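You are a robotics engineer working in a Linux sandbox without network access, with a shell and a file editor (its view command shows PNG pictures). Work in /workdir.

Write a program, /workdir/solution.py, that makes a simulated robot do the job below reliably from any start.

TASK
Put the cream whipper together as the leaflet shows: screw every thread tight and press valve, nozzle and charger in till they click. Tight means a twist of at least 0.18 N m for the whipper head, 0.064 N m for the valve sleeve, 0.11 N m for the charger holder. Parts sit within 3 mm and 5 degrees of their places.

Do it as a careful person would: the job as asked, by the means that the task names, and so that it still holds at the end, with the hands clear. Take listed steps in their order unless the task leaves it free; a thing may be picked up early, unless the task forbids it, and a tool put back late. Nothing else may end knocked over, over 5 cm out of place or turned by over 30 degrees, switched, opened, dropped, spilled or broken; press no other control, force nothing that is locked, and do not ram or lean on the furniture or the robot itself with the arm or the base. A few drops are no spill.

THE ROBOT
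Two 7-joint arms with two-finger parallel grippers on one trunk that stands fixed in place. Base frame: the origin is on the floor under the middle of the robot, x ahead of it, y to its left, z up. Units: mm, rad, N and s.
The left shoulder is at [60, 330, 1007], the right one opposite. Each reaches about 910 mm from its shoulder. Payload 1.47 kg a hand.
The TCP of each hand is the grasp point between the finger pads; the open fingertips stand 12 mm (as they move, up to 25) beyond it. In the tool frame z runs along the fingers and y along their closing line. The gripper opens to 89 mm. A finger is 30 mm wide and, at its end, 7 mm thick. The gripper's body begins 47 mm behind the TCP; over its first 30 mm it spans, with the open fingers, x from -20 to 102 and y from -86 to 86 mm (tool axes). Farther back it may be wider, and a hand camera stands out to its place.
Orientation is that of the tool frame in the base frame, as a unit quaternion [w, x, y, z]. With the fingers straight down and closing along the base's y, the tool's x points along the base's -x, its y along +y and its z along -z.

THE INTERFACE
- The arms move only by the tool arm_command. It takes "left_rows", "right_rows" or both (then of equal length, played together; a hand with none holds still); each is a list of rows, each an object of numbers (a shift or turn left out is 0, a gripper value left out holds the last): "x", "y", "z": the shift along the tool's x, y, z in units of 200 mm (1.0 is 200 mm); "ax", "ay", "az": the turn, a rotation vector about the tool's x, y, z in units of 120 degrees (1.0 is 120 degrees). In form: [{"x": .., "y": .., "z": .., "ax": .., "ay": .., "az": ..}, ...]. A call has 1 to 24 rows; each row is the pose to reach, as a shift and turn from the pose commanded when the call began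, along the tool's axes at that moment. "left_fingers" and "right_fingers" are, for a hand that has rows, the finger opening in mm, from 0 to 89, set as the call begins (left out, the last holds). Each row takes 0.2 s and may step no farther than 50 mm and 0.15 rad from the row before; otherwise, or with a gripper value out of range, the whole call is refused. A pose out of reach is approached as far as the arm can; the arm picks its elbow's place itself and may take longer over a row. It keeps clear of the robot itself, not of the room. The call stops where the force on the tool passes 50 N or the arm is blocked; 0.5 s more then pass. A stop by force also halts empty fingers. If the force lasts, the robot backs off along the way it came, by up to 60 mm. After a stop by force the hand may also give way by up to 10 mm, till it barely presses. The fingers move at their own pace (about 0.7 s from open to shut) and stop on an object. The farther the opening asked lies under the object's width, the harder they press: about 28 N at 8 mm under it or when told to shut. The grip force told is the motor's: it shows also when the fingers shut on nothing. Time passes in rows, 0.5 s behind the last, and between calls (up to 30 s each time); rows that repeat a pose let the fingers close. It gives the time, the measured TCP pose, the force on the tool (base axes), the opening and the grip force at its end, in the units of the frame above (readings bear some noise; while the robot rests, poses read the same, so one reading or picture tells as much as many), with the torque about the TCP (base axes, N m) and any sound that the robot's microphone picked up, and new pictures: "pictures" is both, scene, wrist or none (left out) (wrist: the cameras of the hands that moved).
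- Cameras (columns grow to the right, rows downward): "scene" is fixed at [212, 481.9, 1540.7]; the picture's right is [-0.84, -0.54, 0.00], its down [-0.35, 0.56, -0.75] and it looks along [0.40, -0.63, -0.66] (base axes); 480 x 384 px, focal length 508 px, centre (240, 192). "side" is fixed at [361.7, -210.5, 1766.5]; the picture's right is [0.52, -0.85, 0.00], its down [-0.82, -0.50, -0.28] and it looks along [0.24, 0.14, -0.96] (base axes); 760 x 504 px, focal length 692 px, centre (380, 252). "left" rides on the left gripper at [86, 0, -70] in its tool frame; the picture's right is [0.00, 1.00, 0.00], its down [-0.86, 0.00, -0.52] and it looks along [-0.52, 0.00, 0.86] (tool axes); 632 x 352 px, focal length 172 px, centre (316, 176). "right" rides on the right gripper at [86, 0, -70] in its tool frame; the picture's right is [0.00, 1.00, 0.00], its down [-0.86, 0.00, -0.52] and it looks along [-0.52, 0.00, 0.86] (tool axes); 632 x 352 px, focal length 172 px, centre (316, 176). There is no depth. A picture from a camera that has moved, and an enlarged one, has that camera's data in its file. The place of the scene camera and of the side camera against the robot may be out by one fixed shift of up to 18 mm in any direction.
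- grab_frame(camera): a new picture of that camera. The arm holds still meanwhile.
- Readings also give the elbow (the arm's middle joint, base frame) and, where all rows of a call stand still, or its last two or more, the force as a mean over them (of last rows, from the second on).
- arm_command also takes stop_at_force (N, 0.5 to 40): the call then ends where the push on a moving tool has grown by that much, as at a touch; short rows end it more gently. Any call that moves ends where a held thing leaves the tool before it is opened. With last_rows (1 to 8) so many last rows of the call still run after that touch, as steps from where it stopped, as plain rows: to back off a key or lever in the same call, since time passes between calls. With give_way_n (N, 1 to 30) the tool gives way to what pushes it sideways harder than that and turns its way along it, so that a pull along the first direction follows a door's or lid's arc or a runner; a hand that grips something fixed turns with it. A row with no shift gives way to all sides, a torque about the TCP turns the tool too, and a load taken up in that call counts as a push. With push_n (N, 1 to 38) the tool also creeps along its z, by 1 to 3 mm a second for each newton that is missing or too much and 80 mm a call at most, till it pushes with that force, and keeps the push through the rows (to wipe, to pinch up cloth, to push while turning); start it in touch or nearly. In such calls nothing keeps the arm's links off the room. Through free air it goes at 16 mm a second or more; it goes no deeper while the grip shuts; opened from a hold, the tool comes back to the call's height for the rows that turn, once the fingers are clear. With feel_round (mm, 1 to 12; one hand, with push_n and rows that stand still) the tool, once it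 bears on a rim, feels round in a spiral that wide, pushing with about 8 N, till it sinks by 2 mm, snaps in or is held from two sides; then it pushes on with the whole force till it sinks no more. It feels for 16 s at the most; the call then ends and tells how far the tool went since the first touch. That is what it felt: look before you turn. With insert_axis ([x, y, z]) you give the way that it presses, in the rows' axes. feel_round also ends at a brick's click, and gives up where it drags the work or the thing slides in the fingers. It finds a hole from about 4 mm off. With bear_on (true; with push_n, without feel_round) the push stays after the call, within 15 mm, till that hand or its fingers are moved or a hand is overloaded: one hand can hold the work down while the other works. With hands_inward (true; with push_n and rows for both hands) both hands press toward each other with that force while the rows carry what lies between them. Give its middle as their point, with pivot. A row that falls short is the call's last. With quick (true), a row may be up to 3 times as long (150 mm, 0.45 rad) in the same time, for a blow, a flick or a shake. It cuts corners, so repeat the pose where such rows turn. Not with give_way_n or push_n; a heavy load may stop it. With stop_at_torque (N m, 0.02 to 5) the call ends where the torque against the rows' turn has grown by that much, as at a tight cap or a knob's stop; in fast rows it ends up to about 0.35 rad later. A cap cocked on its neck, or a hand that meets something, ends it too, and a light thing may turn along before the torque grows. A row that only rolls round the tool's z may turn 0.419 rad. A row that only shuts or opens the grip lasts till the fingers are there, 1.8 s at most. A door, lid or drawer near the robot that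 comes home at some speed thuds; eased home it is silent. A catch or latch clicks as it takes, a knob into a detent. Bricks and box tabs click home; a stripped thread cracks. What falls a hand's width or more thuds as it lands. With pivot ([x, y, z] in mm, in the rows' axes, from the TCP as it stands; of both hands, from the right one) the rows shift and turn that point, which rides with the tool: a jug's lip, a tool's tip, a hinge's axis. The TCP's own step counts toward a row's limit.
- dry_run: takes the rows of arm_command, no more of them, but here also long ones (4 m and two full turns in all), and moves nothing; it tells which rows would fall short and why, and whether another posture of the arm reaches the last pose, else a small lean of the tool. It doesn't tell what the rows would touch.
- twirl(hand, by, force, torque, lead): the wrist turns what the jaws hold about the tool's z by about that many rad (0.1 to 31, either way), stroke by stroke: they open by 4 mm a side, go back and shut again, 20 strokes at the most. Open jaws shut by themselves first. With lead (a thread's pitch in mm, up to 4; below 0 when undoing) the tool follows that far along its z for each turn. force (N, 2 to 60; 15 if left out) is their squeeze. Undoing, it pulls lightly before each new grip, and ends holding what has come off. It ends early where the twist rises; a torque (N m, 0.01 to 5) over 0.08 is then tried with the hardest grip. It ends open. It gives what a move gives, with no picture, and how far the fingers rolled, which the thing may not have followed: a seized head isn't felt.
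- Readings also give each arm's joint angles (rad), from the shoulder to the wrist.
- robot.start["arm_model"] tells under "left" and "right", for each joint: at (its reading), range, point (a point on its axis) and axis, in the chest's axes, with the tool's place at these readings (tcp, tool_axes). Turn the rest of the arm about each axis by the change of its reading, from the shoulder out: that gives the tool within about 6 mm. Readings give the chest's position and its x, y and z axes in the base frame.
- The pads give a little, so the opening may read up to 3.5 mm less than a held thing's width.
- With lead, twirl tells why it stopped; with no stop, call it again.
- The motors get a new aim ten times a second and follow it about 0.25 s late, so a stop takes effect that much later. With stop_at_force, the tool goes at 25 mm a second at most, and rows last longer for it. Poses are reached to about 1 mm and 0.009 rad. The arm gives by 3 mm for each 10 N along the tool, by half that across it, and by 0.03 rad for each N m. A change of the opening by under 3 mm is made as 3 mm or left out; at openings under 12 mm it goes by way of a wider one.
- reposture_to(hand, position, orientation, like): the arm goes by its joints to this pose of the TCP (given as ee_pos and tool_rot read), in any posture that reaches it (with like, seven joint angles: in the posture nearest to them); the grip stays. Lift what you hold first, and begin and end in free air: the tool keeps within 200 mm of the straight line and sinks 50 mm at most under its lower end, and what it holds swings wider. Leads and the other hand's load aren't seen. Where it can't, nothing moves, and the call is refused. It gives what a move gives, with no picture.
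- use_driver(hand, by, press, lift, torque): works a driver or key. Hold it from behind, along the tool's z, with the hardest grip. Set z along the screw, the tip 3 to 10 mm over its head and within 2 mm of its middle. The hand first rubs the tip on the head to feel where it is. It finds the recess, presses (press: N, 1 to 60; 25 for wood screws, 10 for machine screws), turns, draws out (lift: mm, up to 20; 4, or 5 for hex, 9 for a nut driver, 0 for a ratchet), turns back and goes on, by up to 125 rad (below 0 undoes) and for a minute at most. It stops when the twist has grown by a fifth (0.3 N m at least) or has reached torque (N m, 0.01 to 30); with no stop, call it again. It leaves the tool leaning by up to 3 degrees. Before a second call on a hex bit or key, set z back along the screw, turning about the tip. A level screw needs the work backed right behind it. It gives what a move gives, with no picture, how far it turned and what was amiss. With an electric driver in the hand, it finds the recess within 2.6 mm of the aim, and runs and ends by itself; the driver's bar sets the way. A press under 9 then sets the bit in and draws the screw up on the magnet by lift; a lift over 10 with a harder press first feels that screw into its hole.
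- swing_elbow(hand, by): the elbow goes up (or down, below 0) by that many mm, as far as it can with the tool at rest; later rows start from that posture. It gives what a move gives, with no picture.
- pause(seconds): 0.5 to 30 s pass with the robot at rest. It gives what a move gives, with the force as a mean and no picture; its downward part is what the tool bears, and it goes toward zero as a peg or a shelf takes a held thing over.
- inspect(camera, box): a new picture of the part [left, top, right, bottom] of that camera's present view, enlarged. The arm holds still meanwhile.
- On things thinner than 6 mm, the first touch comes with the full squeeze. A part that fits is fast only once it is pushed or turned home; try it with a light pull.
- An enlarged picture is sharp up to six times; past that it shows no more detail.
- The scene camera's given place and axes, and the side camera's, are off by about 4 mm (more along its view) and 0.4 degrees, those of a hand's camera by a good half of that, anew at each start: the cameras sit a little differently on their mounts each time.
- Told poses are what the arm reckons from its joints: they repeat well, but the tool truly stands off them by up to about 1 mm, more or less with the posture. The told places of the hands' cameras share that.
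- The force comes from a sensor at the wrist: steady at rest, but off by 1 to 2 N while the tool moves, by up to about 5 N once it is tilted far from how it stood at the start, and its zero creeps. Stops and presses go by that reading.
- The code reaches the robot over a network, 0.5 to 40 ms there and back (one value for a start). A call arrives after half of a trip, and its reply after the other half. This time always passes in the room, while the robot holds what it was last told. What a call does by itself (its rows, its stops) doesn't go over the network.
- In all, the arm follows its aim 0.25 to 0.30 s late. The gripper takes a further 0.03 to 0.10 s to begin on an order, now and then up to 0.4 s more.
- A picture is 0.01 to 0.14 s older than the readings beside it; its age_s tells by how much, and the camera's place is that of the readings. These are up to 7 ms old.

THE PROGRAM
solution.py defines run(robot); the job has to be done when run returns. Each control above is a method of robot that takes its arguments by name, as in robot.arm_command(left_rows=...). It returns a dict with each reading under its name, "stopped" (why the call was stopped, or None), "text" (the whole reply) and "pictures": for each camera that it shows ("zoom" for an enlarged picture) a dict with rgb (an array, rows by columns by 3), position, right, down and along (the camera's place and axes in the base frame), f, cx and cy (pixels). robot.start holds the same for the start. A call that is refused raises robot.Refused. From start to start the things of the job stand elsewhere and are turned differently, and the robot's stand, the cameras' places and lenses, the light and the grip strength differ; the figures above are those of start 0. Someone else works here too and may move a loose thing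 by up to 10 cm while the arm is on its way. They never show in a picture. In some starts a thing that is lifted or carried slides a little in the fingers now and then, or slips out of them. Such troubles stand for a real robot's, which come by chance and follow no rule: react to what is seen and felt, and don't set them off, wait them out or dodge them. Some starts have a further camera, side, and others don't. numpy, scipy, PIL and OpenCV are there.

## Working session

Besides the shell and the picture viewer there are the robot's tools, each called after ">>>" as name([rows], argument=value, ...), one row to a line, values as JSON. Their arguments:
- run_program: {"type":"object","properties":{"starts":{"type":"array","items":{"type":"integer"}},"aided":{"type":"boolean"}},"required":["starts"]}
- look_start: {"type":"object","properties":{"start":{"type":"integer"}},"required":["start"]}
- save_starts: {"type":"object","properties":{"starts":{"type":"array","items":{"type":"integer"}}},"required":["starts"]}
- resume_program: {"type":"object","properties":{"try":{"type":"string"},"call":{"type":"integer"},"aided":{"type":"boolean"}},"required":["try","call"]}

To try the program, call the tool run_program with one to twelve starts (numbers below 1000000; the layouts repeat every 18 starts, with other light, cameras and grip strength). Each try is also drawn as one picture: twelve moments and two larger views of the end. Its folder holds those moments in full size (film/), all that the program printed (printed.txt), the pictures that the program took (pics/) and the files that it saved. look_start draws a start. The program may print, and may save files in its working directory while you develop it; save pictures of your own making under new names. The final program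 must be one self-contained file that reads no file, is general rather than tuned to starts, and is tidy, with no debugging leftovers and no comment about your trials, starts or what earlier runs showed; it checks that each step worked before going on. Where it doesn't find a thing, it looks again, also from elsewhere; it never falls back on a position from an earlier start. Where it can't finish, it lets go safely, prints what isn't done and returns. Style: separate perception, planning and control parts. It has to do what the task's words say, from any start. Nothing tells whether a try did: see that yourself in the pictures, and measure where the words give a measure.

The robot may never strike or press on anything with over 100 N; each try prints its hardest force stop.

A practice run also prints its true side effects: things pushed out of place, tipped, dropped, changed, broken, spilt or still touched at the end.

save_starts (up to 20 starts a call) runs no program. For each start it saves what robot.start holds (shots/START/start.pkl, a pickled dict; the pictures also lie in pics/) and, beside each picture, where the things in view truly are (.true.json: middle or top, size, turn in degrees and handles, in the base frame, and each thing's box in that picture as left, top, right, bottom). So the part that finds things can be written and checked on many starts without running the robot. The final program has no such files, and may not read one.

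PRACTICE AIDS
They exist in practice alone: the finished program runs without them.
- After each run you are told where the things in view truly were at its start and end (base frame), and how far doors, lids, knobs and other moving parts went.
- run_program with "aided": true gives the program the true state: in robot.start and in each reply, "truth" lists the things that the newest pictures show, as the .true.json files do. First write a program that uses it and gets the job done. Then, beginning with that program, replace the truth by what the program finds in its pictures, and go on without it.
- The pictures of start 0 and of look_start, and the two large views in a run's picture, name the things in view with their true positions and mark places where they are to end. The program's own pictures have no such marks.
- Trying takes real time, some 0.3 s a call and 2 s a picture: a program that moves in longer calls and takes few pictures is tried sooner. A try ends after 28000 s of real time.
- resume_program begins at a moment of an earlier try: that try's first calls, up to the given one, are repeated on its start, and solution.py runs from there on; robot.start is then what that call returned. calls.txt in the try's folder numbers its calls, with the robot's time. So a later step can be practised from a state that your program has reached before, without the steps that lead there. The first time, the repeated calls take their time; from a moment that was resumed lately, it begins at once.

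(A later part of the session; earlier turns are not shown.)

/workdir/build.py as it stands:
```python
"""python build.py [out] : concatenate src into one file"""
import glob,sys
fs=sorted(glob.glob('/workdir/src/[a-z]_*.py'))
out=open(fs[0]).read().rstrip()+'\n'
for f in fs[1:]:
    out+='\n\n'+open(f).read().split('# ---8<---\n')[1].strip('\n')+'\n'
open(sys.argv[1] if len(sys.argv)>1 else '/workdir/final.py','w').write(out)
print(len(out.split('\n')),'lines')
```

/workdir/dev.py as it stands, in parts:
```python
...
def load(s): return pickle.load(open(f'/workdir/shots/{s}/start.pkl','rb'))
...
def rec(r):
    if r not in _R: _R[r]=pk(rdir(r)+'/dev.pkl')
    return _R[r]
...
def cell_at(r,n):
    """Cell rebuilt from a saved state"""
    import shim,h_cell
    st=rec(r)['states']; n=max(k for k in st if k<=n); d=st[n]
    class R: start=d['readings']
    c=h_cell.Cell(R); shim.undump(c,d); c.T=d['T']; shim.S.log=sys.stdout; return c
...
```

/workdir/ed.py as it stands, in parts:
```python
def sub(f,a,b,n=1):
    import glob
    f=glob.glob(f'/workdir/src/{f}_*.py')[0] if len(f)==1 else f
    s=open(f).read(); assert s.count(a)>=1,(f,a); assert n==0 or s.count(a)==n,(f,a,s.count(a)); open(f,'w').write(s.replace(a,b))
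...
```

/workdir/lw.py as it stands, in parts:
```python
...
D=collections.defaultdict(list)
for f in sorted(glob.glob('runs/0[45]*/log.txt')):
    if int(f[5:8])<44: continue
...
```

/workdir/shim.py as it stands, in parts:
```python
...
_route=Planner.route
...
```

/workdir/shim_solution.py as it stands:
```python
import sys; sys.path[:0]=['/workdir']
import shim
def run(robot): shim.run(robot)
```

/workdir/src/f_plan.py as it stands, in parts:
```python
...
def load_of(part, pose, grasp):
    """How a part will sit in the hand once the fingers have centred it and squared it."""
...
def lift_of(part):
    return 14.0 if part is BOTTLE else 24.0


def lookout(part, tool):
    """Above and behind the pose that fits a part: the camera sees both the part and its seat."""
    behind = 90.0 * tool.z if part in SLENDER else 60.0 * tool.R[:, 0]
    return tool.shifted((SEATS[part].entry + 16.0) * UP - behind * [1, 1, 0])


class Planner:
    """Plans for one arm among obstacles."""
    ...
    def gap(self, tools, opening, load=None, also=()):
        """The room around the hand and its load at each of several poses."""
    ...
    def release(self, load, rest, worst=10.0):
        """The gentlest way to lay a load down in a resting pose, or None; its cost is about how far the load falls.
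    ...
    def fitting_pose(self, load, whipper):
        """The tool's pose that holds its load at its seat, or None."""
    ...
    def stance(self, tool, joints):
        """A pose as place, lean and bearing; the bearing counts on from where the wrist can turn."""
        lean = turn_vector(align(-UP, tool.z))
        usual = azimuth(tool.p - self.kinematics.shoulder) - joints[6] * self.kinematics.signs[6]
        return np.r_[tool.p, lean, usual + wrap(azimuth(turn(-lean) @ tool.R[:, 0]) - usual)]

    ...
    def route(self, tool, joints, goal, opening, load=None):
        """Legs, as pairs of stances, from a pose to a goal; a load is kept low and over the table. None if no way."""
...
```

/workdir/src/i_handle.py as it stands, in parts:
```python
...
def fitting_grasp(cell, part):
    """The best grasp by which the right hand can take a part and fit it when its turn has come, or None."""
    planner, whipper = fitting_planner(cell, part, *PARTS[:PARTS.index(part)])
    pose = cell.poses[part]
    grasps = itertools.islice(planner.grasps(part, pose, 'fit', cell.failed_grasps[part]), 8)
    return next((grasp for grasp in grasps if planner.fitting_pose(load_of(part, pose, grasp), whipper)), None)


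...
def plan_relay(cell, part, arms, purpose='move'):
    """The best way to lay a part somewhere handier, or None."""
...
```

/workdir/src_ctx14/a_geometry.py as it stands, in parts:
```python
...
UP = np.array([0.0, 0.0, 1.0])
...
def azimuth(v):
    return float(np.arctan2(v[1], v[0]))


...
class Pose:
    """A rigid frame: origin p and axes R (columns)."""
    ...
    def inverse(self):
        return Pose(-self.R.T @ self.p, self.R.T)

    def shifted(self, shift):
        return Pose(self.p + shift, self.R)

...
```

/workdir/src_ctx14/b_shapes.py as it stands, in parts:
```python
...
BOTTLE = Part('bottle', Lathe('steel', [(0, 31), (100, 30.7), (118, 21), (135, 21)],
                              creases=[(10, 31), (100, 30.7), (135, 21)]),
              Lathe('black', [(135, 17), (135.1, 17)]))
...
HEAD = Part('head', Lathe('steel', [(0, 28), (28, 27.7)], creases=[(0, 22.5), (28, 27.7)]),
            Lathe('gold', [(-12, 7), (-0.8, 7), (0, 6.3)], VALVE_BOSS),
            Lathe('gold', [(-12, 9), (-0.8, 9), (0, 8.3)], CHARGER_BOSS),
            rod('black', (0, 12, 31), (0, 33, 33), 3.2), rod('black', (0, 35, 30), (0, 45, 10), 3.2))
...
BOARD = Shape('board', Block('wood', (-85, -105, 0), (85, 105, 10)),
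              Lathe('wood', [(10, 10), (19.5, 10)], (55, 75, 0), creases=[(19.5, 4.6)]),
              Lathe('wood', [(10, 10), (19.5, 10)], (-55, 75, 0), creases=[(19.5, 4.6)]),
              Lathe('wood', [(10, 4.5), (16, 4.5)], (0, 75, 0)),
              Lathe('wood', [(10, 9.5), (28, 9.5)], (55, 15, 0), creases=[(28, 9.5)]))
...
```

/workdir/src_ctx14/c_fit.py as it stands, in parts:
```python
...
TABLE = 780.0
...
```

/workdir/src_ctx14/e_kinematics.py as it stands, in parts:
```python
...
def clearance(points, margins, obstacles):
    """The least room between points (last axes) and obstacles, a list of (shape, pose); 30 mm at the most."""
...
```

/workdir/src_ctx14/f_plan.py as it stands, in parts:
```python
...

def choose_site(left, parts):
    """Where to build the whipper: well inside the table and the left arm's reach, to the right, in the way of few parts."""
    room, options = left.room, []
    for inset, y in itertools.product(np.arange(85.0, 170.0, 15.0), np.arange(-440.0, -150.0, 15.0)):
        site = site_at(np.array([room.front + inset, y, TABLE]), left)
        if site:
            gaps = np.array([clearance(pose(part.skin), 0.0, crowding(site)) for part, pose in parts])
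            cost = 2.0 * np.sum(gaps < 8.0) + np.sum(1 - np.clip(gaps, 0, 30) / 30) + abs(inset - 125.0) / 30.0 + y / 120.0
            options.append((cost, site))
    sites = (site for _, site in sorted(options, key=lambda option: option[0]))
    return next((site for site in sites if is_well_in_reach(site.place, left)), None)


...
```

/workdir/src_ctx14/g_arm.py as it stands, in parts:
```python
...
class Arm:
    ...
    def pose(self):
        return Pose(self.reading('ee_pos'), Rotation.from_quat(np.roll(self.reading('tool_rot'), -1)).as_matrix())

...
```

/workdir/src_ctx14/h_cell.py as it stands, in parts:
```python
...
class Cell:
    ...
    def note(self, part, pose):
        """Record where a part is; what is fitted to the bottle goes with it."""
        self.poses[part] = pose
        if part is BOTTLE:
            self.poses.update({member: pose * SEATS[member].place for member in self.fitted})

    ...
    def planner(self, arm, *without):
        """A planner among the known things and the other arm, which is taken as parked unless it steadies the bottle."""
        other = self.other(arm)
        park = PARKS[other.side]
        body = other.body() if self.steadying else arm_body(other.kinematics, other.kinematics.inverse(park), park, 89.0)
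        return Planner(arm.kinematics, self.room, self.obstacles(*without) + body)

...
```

View /workdir/runs/069_start427/film.png

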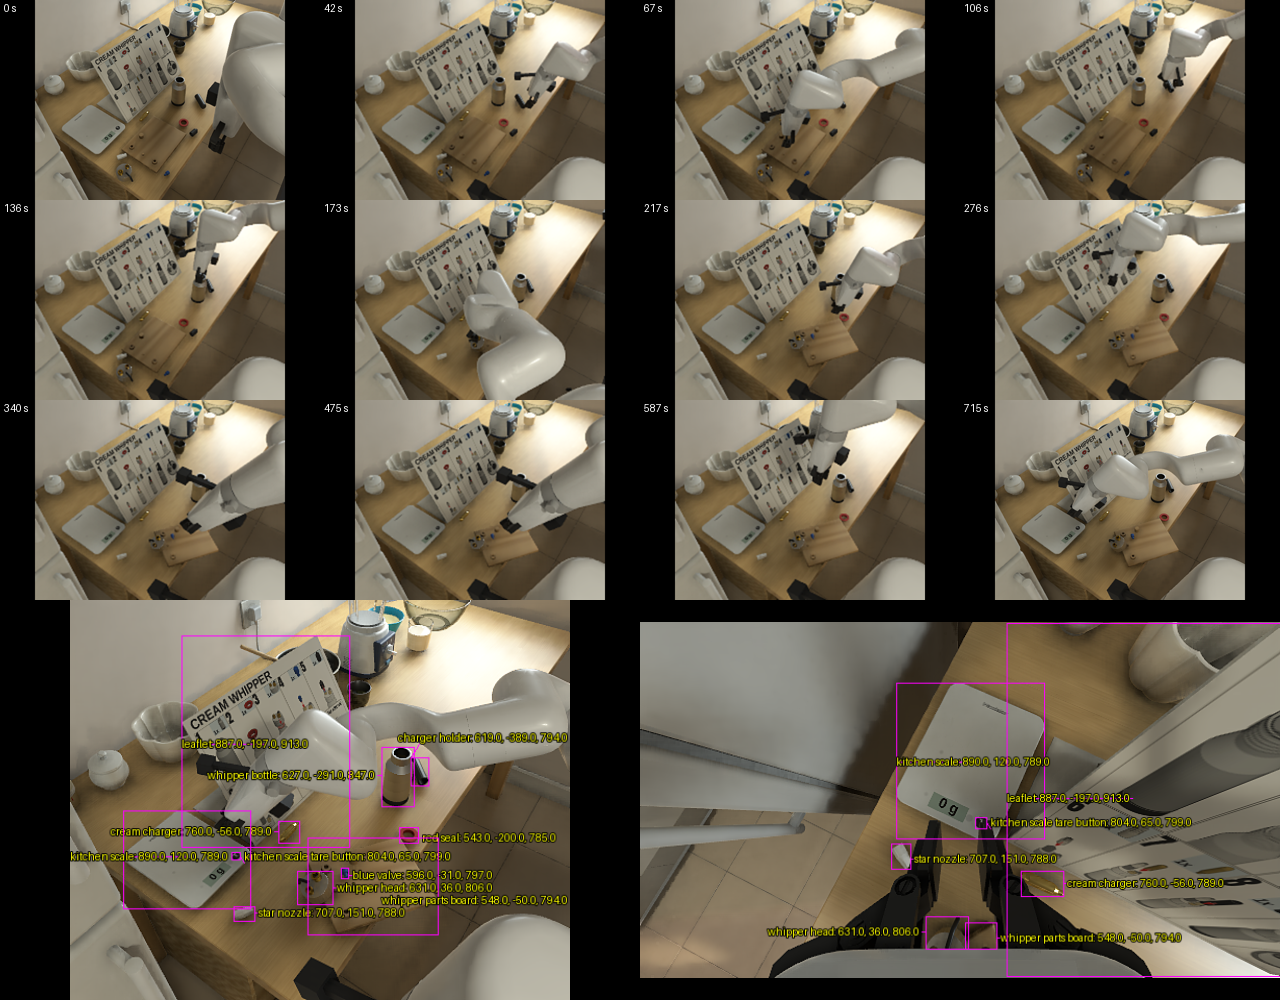

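```bash
cd /workdir && grep -E "^ *(11[5-9]|12[0-4]) " runs/069_start427/trace.txt | cut -c1-230; head -2 runs/069_start427/trace.txt | cut -c1-200; sed -n '/    def route(self/,/^Site/p' src/f_plan.py; sed -n '/    def play(self/,/    def go(self/p' src/g_arm.py; sed -n '/    def expect_free/,/^$/p' src/g_arm.py
```

```text
116 158.6 l arm_c go<pick<relay p[658.3 197.7 846. ] b-14 l7 dq0.07 F[-0.1  0.   0.1] Tz0.000 w68.9/0.1   
117 161.8 l arm_c touch<pick<relay p[654.  198.8 809.5] b-14 l7 dq0.06 F[0.1 0.1 0.3] Tz0.010 w68.9/0.0   
118 162.8 l arm_c grip<pick<relay p[654.  198.6 809.5] b-14 l7 dq0.06 F[0.2 0.  0.2] Tz0.010 w56.8/27.8   
119 163.9 l arm_c go<pick<relay p[653.3 198.9 833.1] b-14 l7 dq0.06 F[ 0.   0.3 -0.7] Tz0.010 w56.8/28.1   
120 169.5 l arm_c take_route<travel<put_down p[615.1  28.3 843.8] b174 l7 dq0.52 F[ 0.3  0.2 -0.9] Tz-0.010 w50.8/15.6  thud, thud 
121 170.7 l arm_c touch<put_down<relay p[615.8  28.2 843.1] b174 l7 dq0.52 F[0.3 0.3 0.2] Tz-0.010 w50.8/16.1  the force on the tool changed by as much as was asked  
122 171.7 l arm_c grip<let_go<put_down p[615.8  28.2 843. ] b174 l7 dq0.52 F[0.2 0.1 0.2] Tz-0.010 w68.4/0.1   
123 173.0 l arm_c go<let_go<put_down p[609.7  29.2 887.9] b174 l7 dq0.55 F[ 0.1  0.1 -0.1] Tz-0.010 w68.4/0.0   
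124 178.5 l arm_c take_route<park<travel p[ 330.1  330.4 1120.6] b0 l12 dq0.46 F[-0.2  0.  -0.3] Tz-0.010 w68.4/0.1   
1 3.5 l repos reposture<park<look_out p[ 329.8  329.4 1120.3] b0 l11 dq0.00 F[ 0.   0.1 -0.2] Tz0.000 w88.9/0.0   
2 7.6 r repos reposture<look_out<calibrate p[ 455.  -180.1 1155. ] b-0 l31 dq0.01 F[0.  0.1 0.1] Tz-0.020 w88.9/0.0   
    def route(self, tool, joints, goal, opening, load=None):
        """Legs, as pairs of stances, from a pose to a goal; a load is kept low and over the table. None if no way."""
        final = self.kinematics.inverse(goal)
        if final is None or self.gap([goal], opening, load)[0] < -2.0:
            return None
        nodes = np.array([self.stance(tool, joints), self.stance(goal, final)])
        ends, end_margins = nodes[:, :3], np.minimum(self.gap([tool, goal], opening, load) - 0.7, 9.0)

        def are_clear(poses):
            near_end = np.linalg.norm(np.array([pose.p for pose in poses])[:, None] - ends, axis=-1) < 70.0
            return self.gap(poses, opening, load) > np.where(near_end, end_margins, 9.0).min(axis=1)

        def is_free(a, b):
            poses = self.leg(a, b, 14.0)
            if not (are_clear(poses[::-4]).all() and are_clear(poses).all()):
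                return False
            postures = [self.posture(pose, 1.0) for pose in poses[::-2]]
            return all(q is not None and q[5] > 0 for q in postures) and np.all(np.abs(np.diff(postures, axis=0)) < 0.9)

        if (not load or abs(goal.p[2] - tool.p[2]) < 30.0) and is_free(*nodes):
            return [nodes]
        nodes = np.vstack([nodes, self.waypoints(*nodes)])
        span = nodes[:, None].astype(np.float32) - nodes[None].astype(np.float32)
        cost = np.linalg.norm(span[..., :3], axis=-1) + 70.0 * np.linalg.norm(span[..., 3:], axis=-1)
        risk = 1 + (nodes[:, 2] - nodes[:, 2].min()) / 50.0 + 6.0 * ramp(self.room.inset(nodes), 50.0, 0.0)
        careful = load and shortest_way(nodes, cost * (risk[:, None] + risk[None]) / 2 + 60.0, is_free)
        return careful or shortest_way(nodes, cost + 60.0, is_free)


def shortest_way(nodes, cost, is_free):
    """The cheapest chain of free legs from the first node to the second; legs are checked only when they count."""
    usable, queue, reached = {1: True}, [(cost[0, 1], 0.0, 0, None)], {}
    for _ in range(6000):
        if not queue:
            break
        _, spent, node, parent = heapq.heappop(queue)
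        if node in reached:
            continue
        if parent is not None:
            if node not in usable:
                usable[node] = is_free(nodes[node], nodes[node])
            if not (usable[node] and is_free(nodes[parent], nodes[node])):
                continue
        reached[node] = parent
        if node == 1:
            legs = []
            while reached[node] is not None:
                legs.insert(0, nodes[[reached[node], node]])
                node = reached[node]
            return legs
        for other in [1, *np.argsort(cost[node] + 1.3 * cost[:, 1])]:
            if other not in reached and usable.get(other, True):
                total = spent + cost[node, other]
                heapq.heappush(queue, (total + (other != 1) * 1.3 * cost[other, 1], total, other, node))
    return None


Site = namedtuple('Site', 'place hold body')
    def play(self, poses, fingers=None, **options):
        """Play any number of poses, until a stop; a load that has only slid in the fingers is carried on."""
        alarms = 0
        while True:
            batch = poses[:24]
            reply, done = self.follow(batch, fingers, **options), len(batch)
            if 'left the tool' in str(reply['stopped']) and (not self.load or self.has_hold()) and alarms < 5:
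                gaps = [np.linalg.norm(pose.p - self.aim.p) + 150.0 * np.linalg.norm(pose.R - self.aim.R) for pose in batch]
                done, alarms = int(np.argmin(gaps)), alarms + 1
            elif reply['stopped'] or done == len(poses):
                return reply
            poses = poses[done:]

    def move(self, goal, step=25.0, fingers=None, **options):
        """Go straight to a pose."""
        start, twist = self.aim, turn_vector(goal.R @ self.aim.R.T)
        count = int(np.ceil(max(np.linalg.norm(goal.p - start.p) / step, np.linalg.norm(twist) / 0.14, 1.0)))
        shares = np.arange(1, count + 1) / count
        return self.play([Pose(start.p + k * (goal.p - start.p), turn(k * twist) @ start.R) for k in shares],
                         fingers, **options)

    def go(self, goal, step=25.0, fingers=None):
    def expect_free(self, reply):
        if reply['stopped']:
            raise Setback(reply['stopped'].split(';')[0])
        if self.load and not self.has_hold():
            raise Setback(f'the {self.load.part.name} has slipped out of the fingers')
```

```bash
cd /workdir && cat > t0.py <<'EOF'
from dev import *
from j_job import *
r='069_start427'; R=rec(r)
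n=max(k for k in R['states'] if k<=112); c=cell_at(r,n); print(n)
f=[f for f in R['fits'] if f[1]=='head' and f[3] and f[2][-1]<=115][-1]; c.note(HEAD,Pose(*f[3]))
plan=plan_relay(c,HEAD,[c.left]); g=plan.grasp; load=load_of(HEAD,c.poses[HEAD],g); c.poses.pop(HEAD)
print('grasp',g.tool.p,np.degrees(azimuth(g.tool.R[:,0])),'held',load.held.p,'rest',plan.rest.p,np.degrees(azimuth(plan.rest.R[:,0])))
pl=c.planner(c.left); rel=pl.release(load,plan.rest,np.inf); a=g.tool.shifted(24*UP); b=rel.tool.shifted(24*UP)
legs=pl.route(a,pl.kinematics.inverse(a),b,56.8,load); print(np.round(np.array(legs),2))
for leg in legs:
  for p in Planner.leg(*leg,25.0):
    sk=(p*load.held)(HEAD.skin); q=pl.kinematics.inverse(p)
    print(np.round(p.p),'gap %.1f'%pl.gap([p],56.8,load)[0],'board/load %.1f'%clearance(sk,0.,[(BOARD,c.board)]),'low %.1f'%sk[:,2].min(),np.round(q,2))
print(c.board.p,np.degrees(azimuth(c.board.R[:,0])),[np.round(c.board(np.array([x,y,0.]))) for x,y in((55,75),(-55,75),(0,75),(55,15))])
for v in R['views']:
    if v['n'] in (115,129,131) : print(v['n'],{k:(t.get('centre'),t.get('tilt')) for k,t in v['truth'].items() if k in('head','board')}) 
EOF
python t0.py; grep -n "^HEAD" -A9 src/b_shapes.py
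```

```text
100
grasp [653.8 198.8 809.8] -13.928117930665257 held [ 3.7 -0.  29.6] rest [616.   48.5 790. ] -90.0
[[[653.8 198.8 833.8   0.    0.1   0.   -0.2]
  [615.8  48.5 844.5  -0.   -0.1   0.   -3.2]]]
[652. 193. 834.] gap 23.9 board/load 30.0 low 803.9 [ 0.2  0.7  0.   1.4 -0.   1.1 -0.1]
[651. 186. 835.] gap 23.9 board/load 30.0 low 803.9 [ 0.2  0.7  0.   1.4 -0.   1.1 -0.2]
[649. 180. 835.] gap 23.9 board/load 27.5 low 803.9 [ 0.2  0.7  0.   1.4 -0.   1.1 -0.4]
[647. 174. 836.] gap 23.4 board/load 23.3 low 804.0 [ 0.3  0.7  0.   1.5 -0.   1.1 -0.5]
[646. 167. 836.] gap 20.4 board/load 20.4 low 804.1 [ 0.3  0.7  0.   1.5 -0.   1.1 -0.6]
[644. 161. 836.] gap 19.3 board/load 19.3 low 804.3 [ 0.3  0.7  0.   1.5 -0.   1.1 -0.7]
[643. 155. 837.] gap 19.4 board/load 19.4 low 804.5 [ 0.3  0.6  0.   1.5 -0.   1.1 -0.8]
[641. 149. 837.] gap 19.4 board/load 19.4 low 804.7 [ 0.3  0.6  0.   1.5 -0.   1.  -0.9]
[640. 142. 838.] gap 17.5 board/load 17.5 low 805.0 [ 0.3  0.6  0.   1.5 -0.   1.  -1.1]
[638. 136. 838.] gap 16.1 board/load 16.0 low 805.3 [ 0.3  0.6  0.   1.6 -0.   1.  -1.2]
[636. 130. 839.] gap 15.7 board/load 15.7 low 805.7 [ 0.3  0.6  0.   1.6 -0.   1.  -1.3]
[635. 124. 839.] gap 15.4 board/load 15.3 low 806.1 [ 0.3  0.6  0.   1.6 -0.   1.  -1.4]
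[633. 117. 840.] gap 14.3 board/load 14.3 low 806.6 [ 0.4  0.6  0.   1.6 -0.   0.9 -1.5]
[632. 111. 840.] gap 13.0 board/load 13.0 low 807.1 [ 0.4  0.6  0.   1.6 -0.   0.9 -1.6]
[630. 105. 840.] gap 12.4 board/load 12.4 low 807.7 [ 0.4  0.6  0.   1.6 -0.   0.9 -1.7]
[628.  99. 841.] gap 12.4 board/load 12.2 low 808.3 [ 0.4  0.6  0.   1.6 -0.   0.9 -1.8]
[627.  92. 841.] gap 12.3 board/load 12.1 low 808.9 [ 0.4  0.6  0.   1.6 -0.   0.9 -1.9]
[625.  86. 842.] gap 12.5 board/load 12.3 low 809.6 [ 0.4  0.6  0.   1.6 -0.   0.9 -2.1]
[624.  80. 842.] gap 13.0 board/load 12.8 low 810.4 [ 0.4  0.6  0.   1.6 -0.   0.9 -2.2]
[622.  74. 843.] gap 13.8 board/load 13.6 low 811.1 [ 0.4  0.6  0.   1.6 -0.   0.8 -2.3]
[621.  67. 843.] gap 15.2 board/load 15.0 low 812.0 [ 0.5  0.6  0.   1.6 -0.1  0.8 -2.4]
[619.  61. 844.] gap 17.4 board/load 17.4 low 812.8 [ 0.5  0.6  0.   1.7 -0.1  0.8 -2.5]
[617.  55. 844.] gap 20.4 board/load 20.4 low 813.7 [ 0.5  0.6  0.   1.7 -0.1  0.8 -2.6]
[616.  49. 844.] gap 24.2 board/load 24.2 low 814.7 [ 0.5  0.6  0.   1.7 -0.1  0.8 -2.7]
[644.7  23.8 780. ] 0.011828729405521852 [array([700.,  99., 780.]), array([590.,  99., 780.]), array([645.,  99., 780.]), array([700.,  39., 780.])]
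115 {'head': ([644.0, 199.0, 800.0], 0), 'board': ([645.0, 25.0, 794.0], 0)}
129 {'head': ([631.0, 36.0, 806.0], 20), 'board': ([548.0, -50.0, 794.0], 0)}
131 {'head': ([631.0, 36.0, 806.0], 20), 'board': ([548.0, -50.0, 794.0], 0)}
205:HEAD = Part('head', Lathe('steel', [(0, 28), (28, 27.7)], creases=[(0, 22.5), (28, 27.7)]),
206-            Lathe('gold', [(-12, 7), (-0.8, 7), (0, 6.3)], VALVE_BOSS),
207-            Lathe('gold', [(-12, 9), (-0.8, 9), (0, 8.3)], CHARGER_BOSS),
208-            rod('black', (0, 12, 31), (0, 33, 33), 3.2), rod('black', (0, 35, 30), (0, 45, 10), 3.2))
209-VALVE = Part('valve', Lathe('blue', [(0, 3), (1.3, 4), (10, 4), (10.01, 6.8), (21, 6.8), (22, 6)], creases=[(22, 5.6)]))
210-SLEEVE = Part('sleeve', Lathe('black', [(0, 11), (25, 11), (28, 10.3), (28.01, 5), (35, 5), (36, 4.2)]))
211-NOZZLE = Part('nozzle', Lathe('white', [(0, 9), (16, 9), (36, 5.8)], creases=[(36, 3.4)]))
212-CHARGER = Part('charger', Lathe('gold', [(0, 3.6), (0.7, 4.25), (8, 4.25), (8.01, 6), (16, 9), (56, 9),
213-                                         (62, 7), (65, 2.5)]))
214-HOLDER = Part('holder', Lathe('black', [(0, 13.4), (70, 13.4), (75, 11)], creases=[(0, 10.5), (70, 13.4), (75, 11)]))
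```

```bash
cd /workdir && cat > e.py <<'EOF'
from ed import *
sub('f', '''        nodes = np.array([self.stance(tool, joints), self.stance(goal, final)])
        ends, end_margins = nodes[:, :3], np.minimum(self.gap([tool, goal], opening, load) - 0.7, 9.0)

        def are_clear(poses):
            near_end = np.linalg.norm(np.array([pose.p for pose in poses])[:, None] - ends, axis=-1) < 70.0
            return self.gap(poses, opening, load) > np.where(near_end, end_margins, 9.0).min(axis=1)
''', '''        # The head is gripped so deep that it can slide far down and still be dragged along: it gets room for that.
        sags = (0.0, 15.0) if load and load.part is HEAD else (0.0,)

        def gaps(poses):
            return np.array([self.gap([pose.shifted(-sag * UP) for pose in poses], opening, load) for sag in sags])

        nodes = np.array([self.stance(tool, joints), self.stance(goal, final)])
        ends, end_margins = nodes[:, :3], np.minimum(gaps([tool, goal]) - 0.7, 9.0)

        def are_clear(poses):
            near_end = np.linalg.norm(np.array([pose.p for pose in poses])[:, None] - ends, axis=-1) < 70.0
            return gaps(poses) > np.where(near_end, end_margins[:, None], 9.0).min(axis=-1)
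''')
sub('f', "    return 14.0 if part is BOTTLE else 24.0\n", "    return {BOTTLE: 14.0, HEAD: 28.0}.get(part, 24.0)\n")
EOF
python e.py && cat > t0.py <<'EOF'
from dev import *
from j_job import *
import glob,time, multiprocessing as mp
def one(job):
    r,n,side,kind=job; R=rec(r)
    try:
        c=cell_at(r,max(k for k in R['states'] if k<=n)); arm=getattr(c,side)
        f=[f for f in R['fits'] if f[1]=='head' and f[3] and f[2][-1]<=n][-1]; c.note(HEAD,Pose(*f[3]))
        if kind=='relay': plan=plan_relay(c,HEAD,[arm]); g=plan.grasp
        else: g=fitting_grasp(c,HEAD)
        load=load_of(HEAD,c.poses.pop(HEAD),g); pl=c.planner(arm); a=g.tool.shifted(lift_of(HEAD)*UP)
        b=pl.release(load,plan.rest,np.inf).tool.shifted(lift_of(HEAD)*UP) if kind=='relay' else lookout(HEAD,pl.fitting_pose(load,c.poses[BOTTLE]))
        t=time.time(); legs=pl.route(a,pl.kinematics.inverse(a),b,56.8,load); t=time.time()-t
        if legs is None: return '%s %s NONE %.0fs'%(r[9:],kind,t)
        return '%s %s %dlegs z%s %.0fs'%(r[9:],kind[0],len(legs),'/'.join('%.0f'%(l[1][2]-810) for l in legs[:-1]),t)
    except Exception as e: return r[9:]+' '+repr(e)[:40]
jobs=[]
for d in sorted(glob.glob('runs/06[459]_start*')):
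    L=open(d+'/log.txt').read()
    for m in re.finditer(r'#(\d+) PICK (\w+) head.*\n.*\n.*holds.*\n(.*)',L):
        jobs.append((d.split('/')[1],int(m.group(1)),m.group(2),'relay' if ' PUT ' in m.group(3) else 'fit'))
with mp.Pool(2) as p: print(' | '.join(p.map(one,jobs)))
EOF
time python t0.py
```

```text
    0 #0   route 5 4s [ 476.7 -133.5  844.9] [ 480.3 -387.3  963.8]
    0 #0   route 3 6s [ 698.5 -212.6  835.8] [ 581.8 -329.1  963.8]
    0 #0   route 3 7s [612.4 -91.  837.8] [ 570.5 -320.   963.8]
    0 #0   route 4 14s [607.6  47.8 847.8] [ 534.3 -374.5  963.8]
    0 #0   route 4 13s [616.7  30.1 847.8] [ 576.3 -323.8  963.8]
    0 #0   route 3 6s [ 547.6 -180.5  839.3] [ 476.3 -388.8  963.8]
    0 #0   route 3 4s [ 676.9 -111.6  837.8] [ 578.8 -325.2  963.8]
    0 #0   route 3 9s [617.3  34.2 847.8] [ 580.4 -327.5  963.8]
    0 #0   route 3 4s [ 697.4 -211.3  837.8] [ 578.4 -326.8  963.8]
    0 #0   route 4 13s [608.   49.6 847.8] [ 526.7 -365.8  963.8]
141 f 5legs z28/56/56/28 2s | 142 r 2legs z28 0s | 142 f 3legs z54/174 6s | 143 r 2legs z56 0s | 143 f 4legs z66/38/66 14s | 144 f 3legs z29/174 3s | 145 f 2legs z56 0s | 146 f 2legs z66 0s | 147 f 2legs z56 0s | 148 f 5legs z63/35/63/174 4s | 148 f 3legs z28/174 1s | 148 f 4legs z28/103/174 2s | 148 f 3legs z28/174 0s | 149 f 5legs z66/38/38/113 2s | 150 r 2legs z53 0s | 150 f 3legs z56/174 7s | 151 f 4legs z56/56/56 2s | 152 f 2legs z61 0s | 157 r 2legs z58 0s | 157 r 2legs z61 0s | 157 f 4legs z174/174/174 13s | 159 f 2legs z108 0s | 160 r 2legs z28 0s | 160 f 3legs z56/174 4s | 162 f 3legs z29/174 3s | 163 f 2legs z103 0s | 164 f 2legs z66 0s | 166 r 1legs z 0s | 166 f 3legs z104/174 6s | 169 f 4legs z28/103/56 1s | 175 r 2legs z56 0s | 175 f 3legs z174/174 9s | 178 r 1legs z 0s | 178 f 3legs z56/174 4s |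 181 f 2legs z103 0s | 187 f 4legs z56/56/56 2s | 423 AttributeError("'NoneType' object has no | 423 f 2legs z103 0s | 424 f 3legs z56/56 1s | 425 f 3legs z28/103 0s | 425 f 3legs z28/103 0s | 426 f 3legs z28/103 1s | 427 r 2legs z56 0s | 428 r 2legs z56 0s | 428 f 3legs z174/174 4s | 429 f 2legs z61 0s | 431 r 2legs z56 1s | 431 f 4legs z66/174/174 13s | 437 f 3legs z38/113 1s | 441 r 2legs z28 0s | 441 f 3legs z29/174 2s | 459 r 2legs z28 0s | 459 f 4legs z56/103/174 3s | 477 r 3legs z28/28 0s | 477 f 3legs z56/174 2s
real	1m11.793s
user	2m17.192s
sys	0m0.933s
```

```bash
cd /workdir && cat > t1.py <<'EOF'
import sys
exec(open('t0.py').read().split('def one')[0])
import shim
def one(job):
    r,n,side,kind=job; R=rec(r)
    try:
        c=cell_at(r,max(k for k in R['states'] if k<=n)); arm=getattr(c,side)
        f=[f for f in R['fits'] if f[1]=='head' and f[3] and f[2][-1]<=n][-1]; c.note(HEAD,Pose(*f[3]))
        if kind=='relay': plan=plan_relay(c,HEAD,[arm]); g=plan.grasp
        else: g=fitting_grasp(c,HEAD)
        load=load_of(HEAD,c.poses.pop(HEAD),g); pl=c.planner(arm); a=g.tool.shifted(lift_of(HEAD)*UP)
        b=pl.release(load,plan.rest,np.inf).tool.shifted(lift_of(HEAD)*UP) if kind=='relay' else lookout(HEAD,pl.fitting_pose(load,c.poses[BOTTLE]))
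        t=time.time(); legs=shim._route(pl,a,pl.kinematics.inverse(a),b,56.8,load); t=time.time()-t
        P=[p for leg in legs for p in Planner.leg(*leg,25.)]
        z=np.array([(p*load.held).p[2]-TABLE for p in P])
        drag=sum(clearance((p*load.held)(HEAD.skin)-19*UP,0.,[(BOARD,c.board)])<0 for p in P)
        return kind[0],len(P),(z>45).sum(),(z>80).sum(),(z>130).sum(),drag,t
    except Exception as e: return None
exec('jobs=[]'+open('t0.py').read().split('jobs=[]')[1].split('with mp')[0])
with mp.Pool(2) as p: out=[o for o in p.map(one,jobs) if o]
for k in 'rf':
    A=np.array([o[1:] for o in out if o[0]==k],float); print(k,len(A),'rows, >45, >80, >130, dragging rows, secs',A.mean(0).round(1))
EOF
python t1.py; cp src/f_plan.py /tmp/f_new.py; cp src_ctx14/f_plan.py /tmp/f_old.py; sed -i 's/def choose_site(left, parts)/def choose_site(left, board, parts)/' /tmp/f_old.py; cp /tmp/f_old.py src/f_plan.py; echo OLD; python t1.py; cp /tmp/f_new.py src/f_plan.py
```

```text
r 15 rows, >45, >80, >130, dragging rows, secs [18.7  6.1  0.   0.   0.   0.2]
f 39 rows, >45, >80, >130, dragging rows, secs [25.4 16.9  8.9  4.7  0.   3.3]
OLD
r 15 rows, >45, >80, >130, dragging rows, secs [16.9  0.   0.   0.   4.1  0. ]
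f 39 rows, >45, >80, >130, dragging rows, secs [25.2 12.1  7.3  3.6  0.9  1.3]
```

```bash
cd /workdir && cat > t1.py <<'EOF'
import glob,pickle,numpy as np, multiprocessing as mp
def one(d):
    try: R=pickle.load(open(d+'/dev.pkl','rb'))
    except Exception: return None
    B=[(v['n'],np.array(v['truth']['board']['centre'])) for v in R['views'] if v.get('truth') and 'board' in v['truth']]
    if not B: return None
    mv=[np.linalg.norm(b-B[0][1]) for _,b in B]
    return d[5:],round(max(mv)),next((n for (n,_),m in zip(B,mv) if m>4),None)
with mp.Pool(2) as p: out=[o for o in p.map(one,sorted(glob.glob('runs/0[56]?_start*'))) if o]
print(len(out),[o for o in out if o[1]>4])
EOF
timeout 500 python t1.py; python build.py solution.py && python unused.py && cp solution.py solution_v6.py && cp shim_solution.py solution.py
```

```text
109 [('054_start86', 8, 162), ('060_start127', 14, 295), ('060_start133', 6, 202), ('069_start427', 123, 129)]
2503 lines
unused def __mul__
unused def __call__
unused var curves eye
long lines []
[]
```

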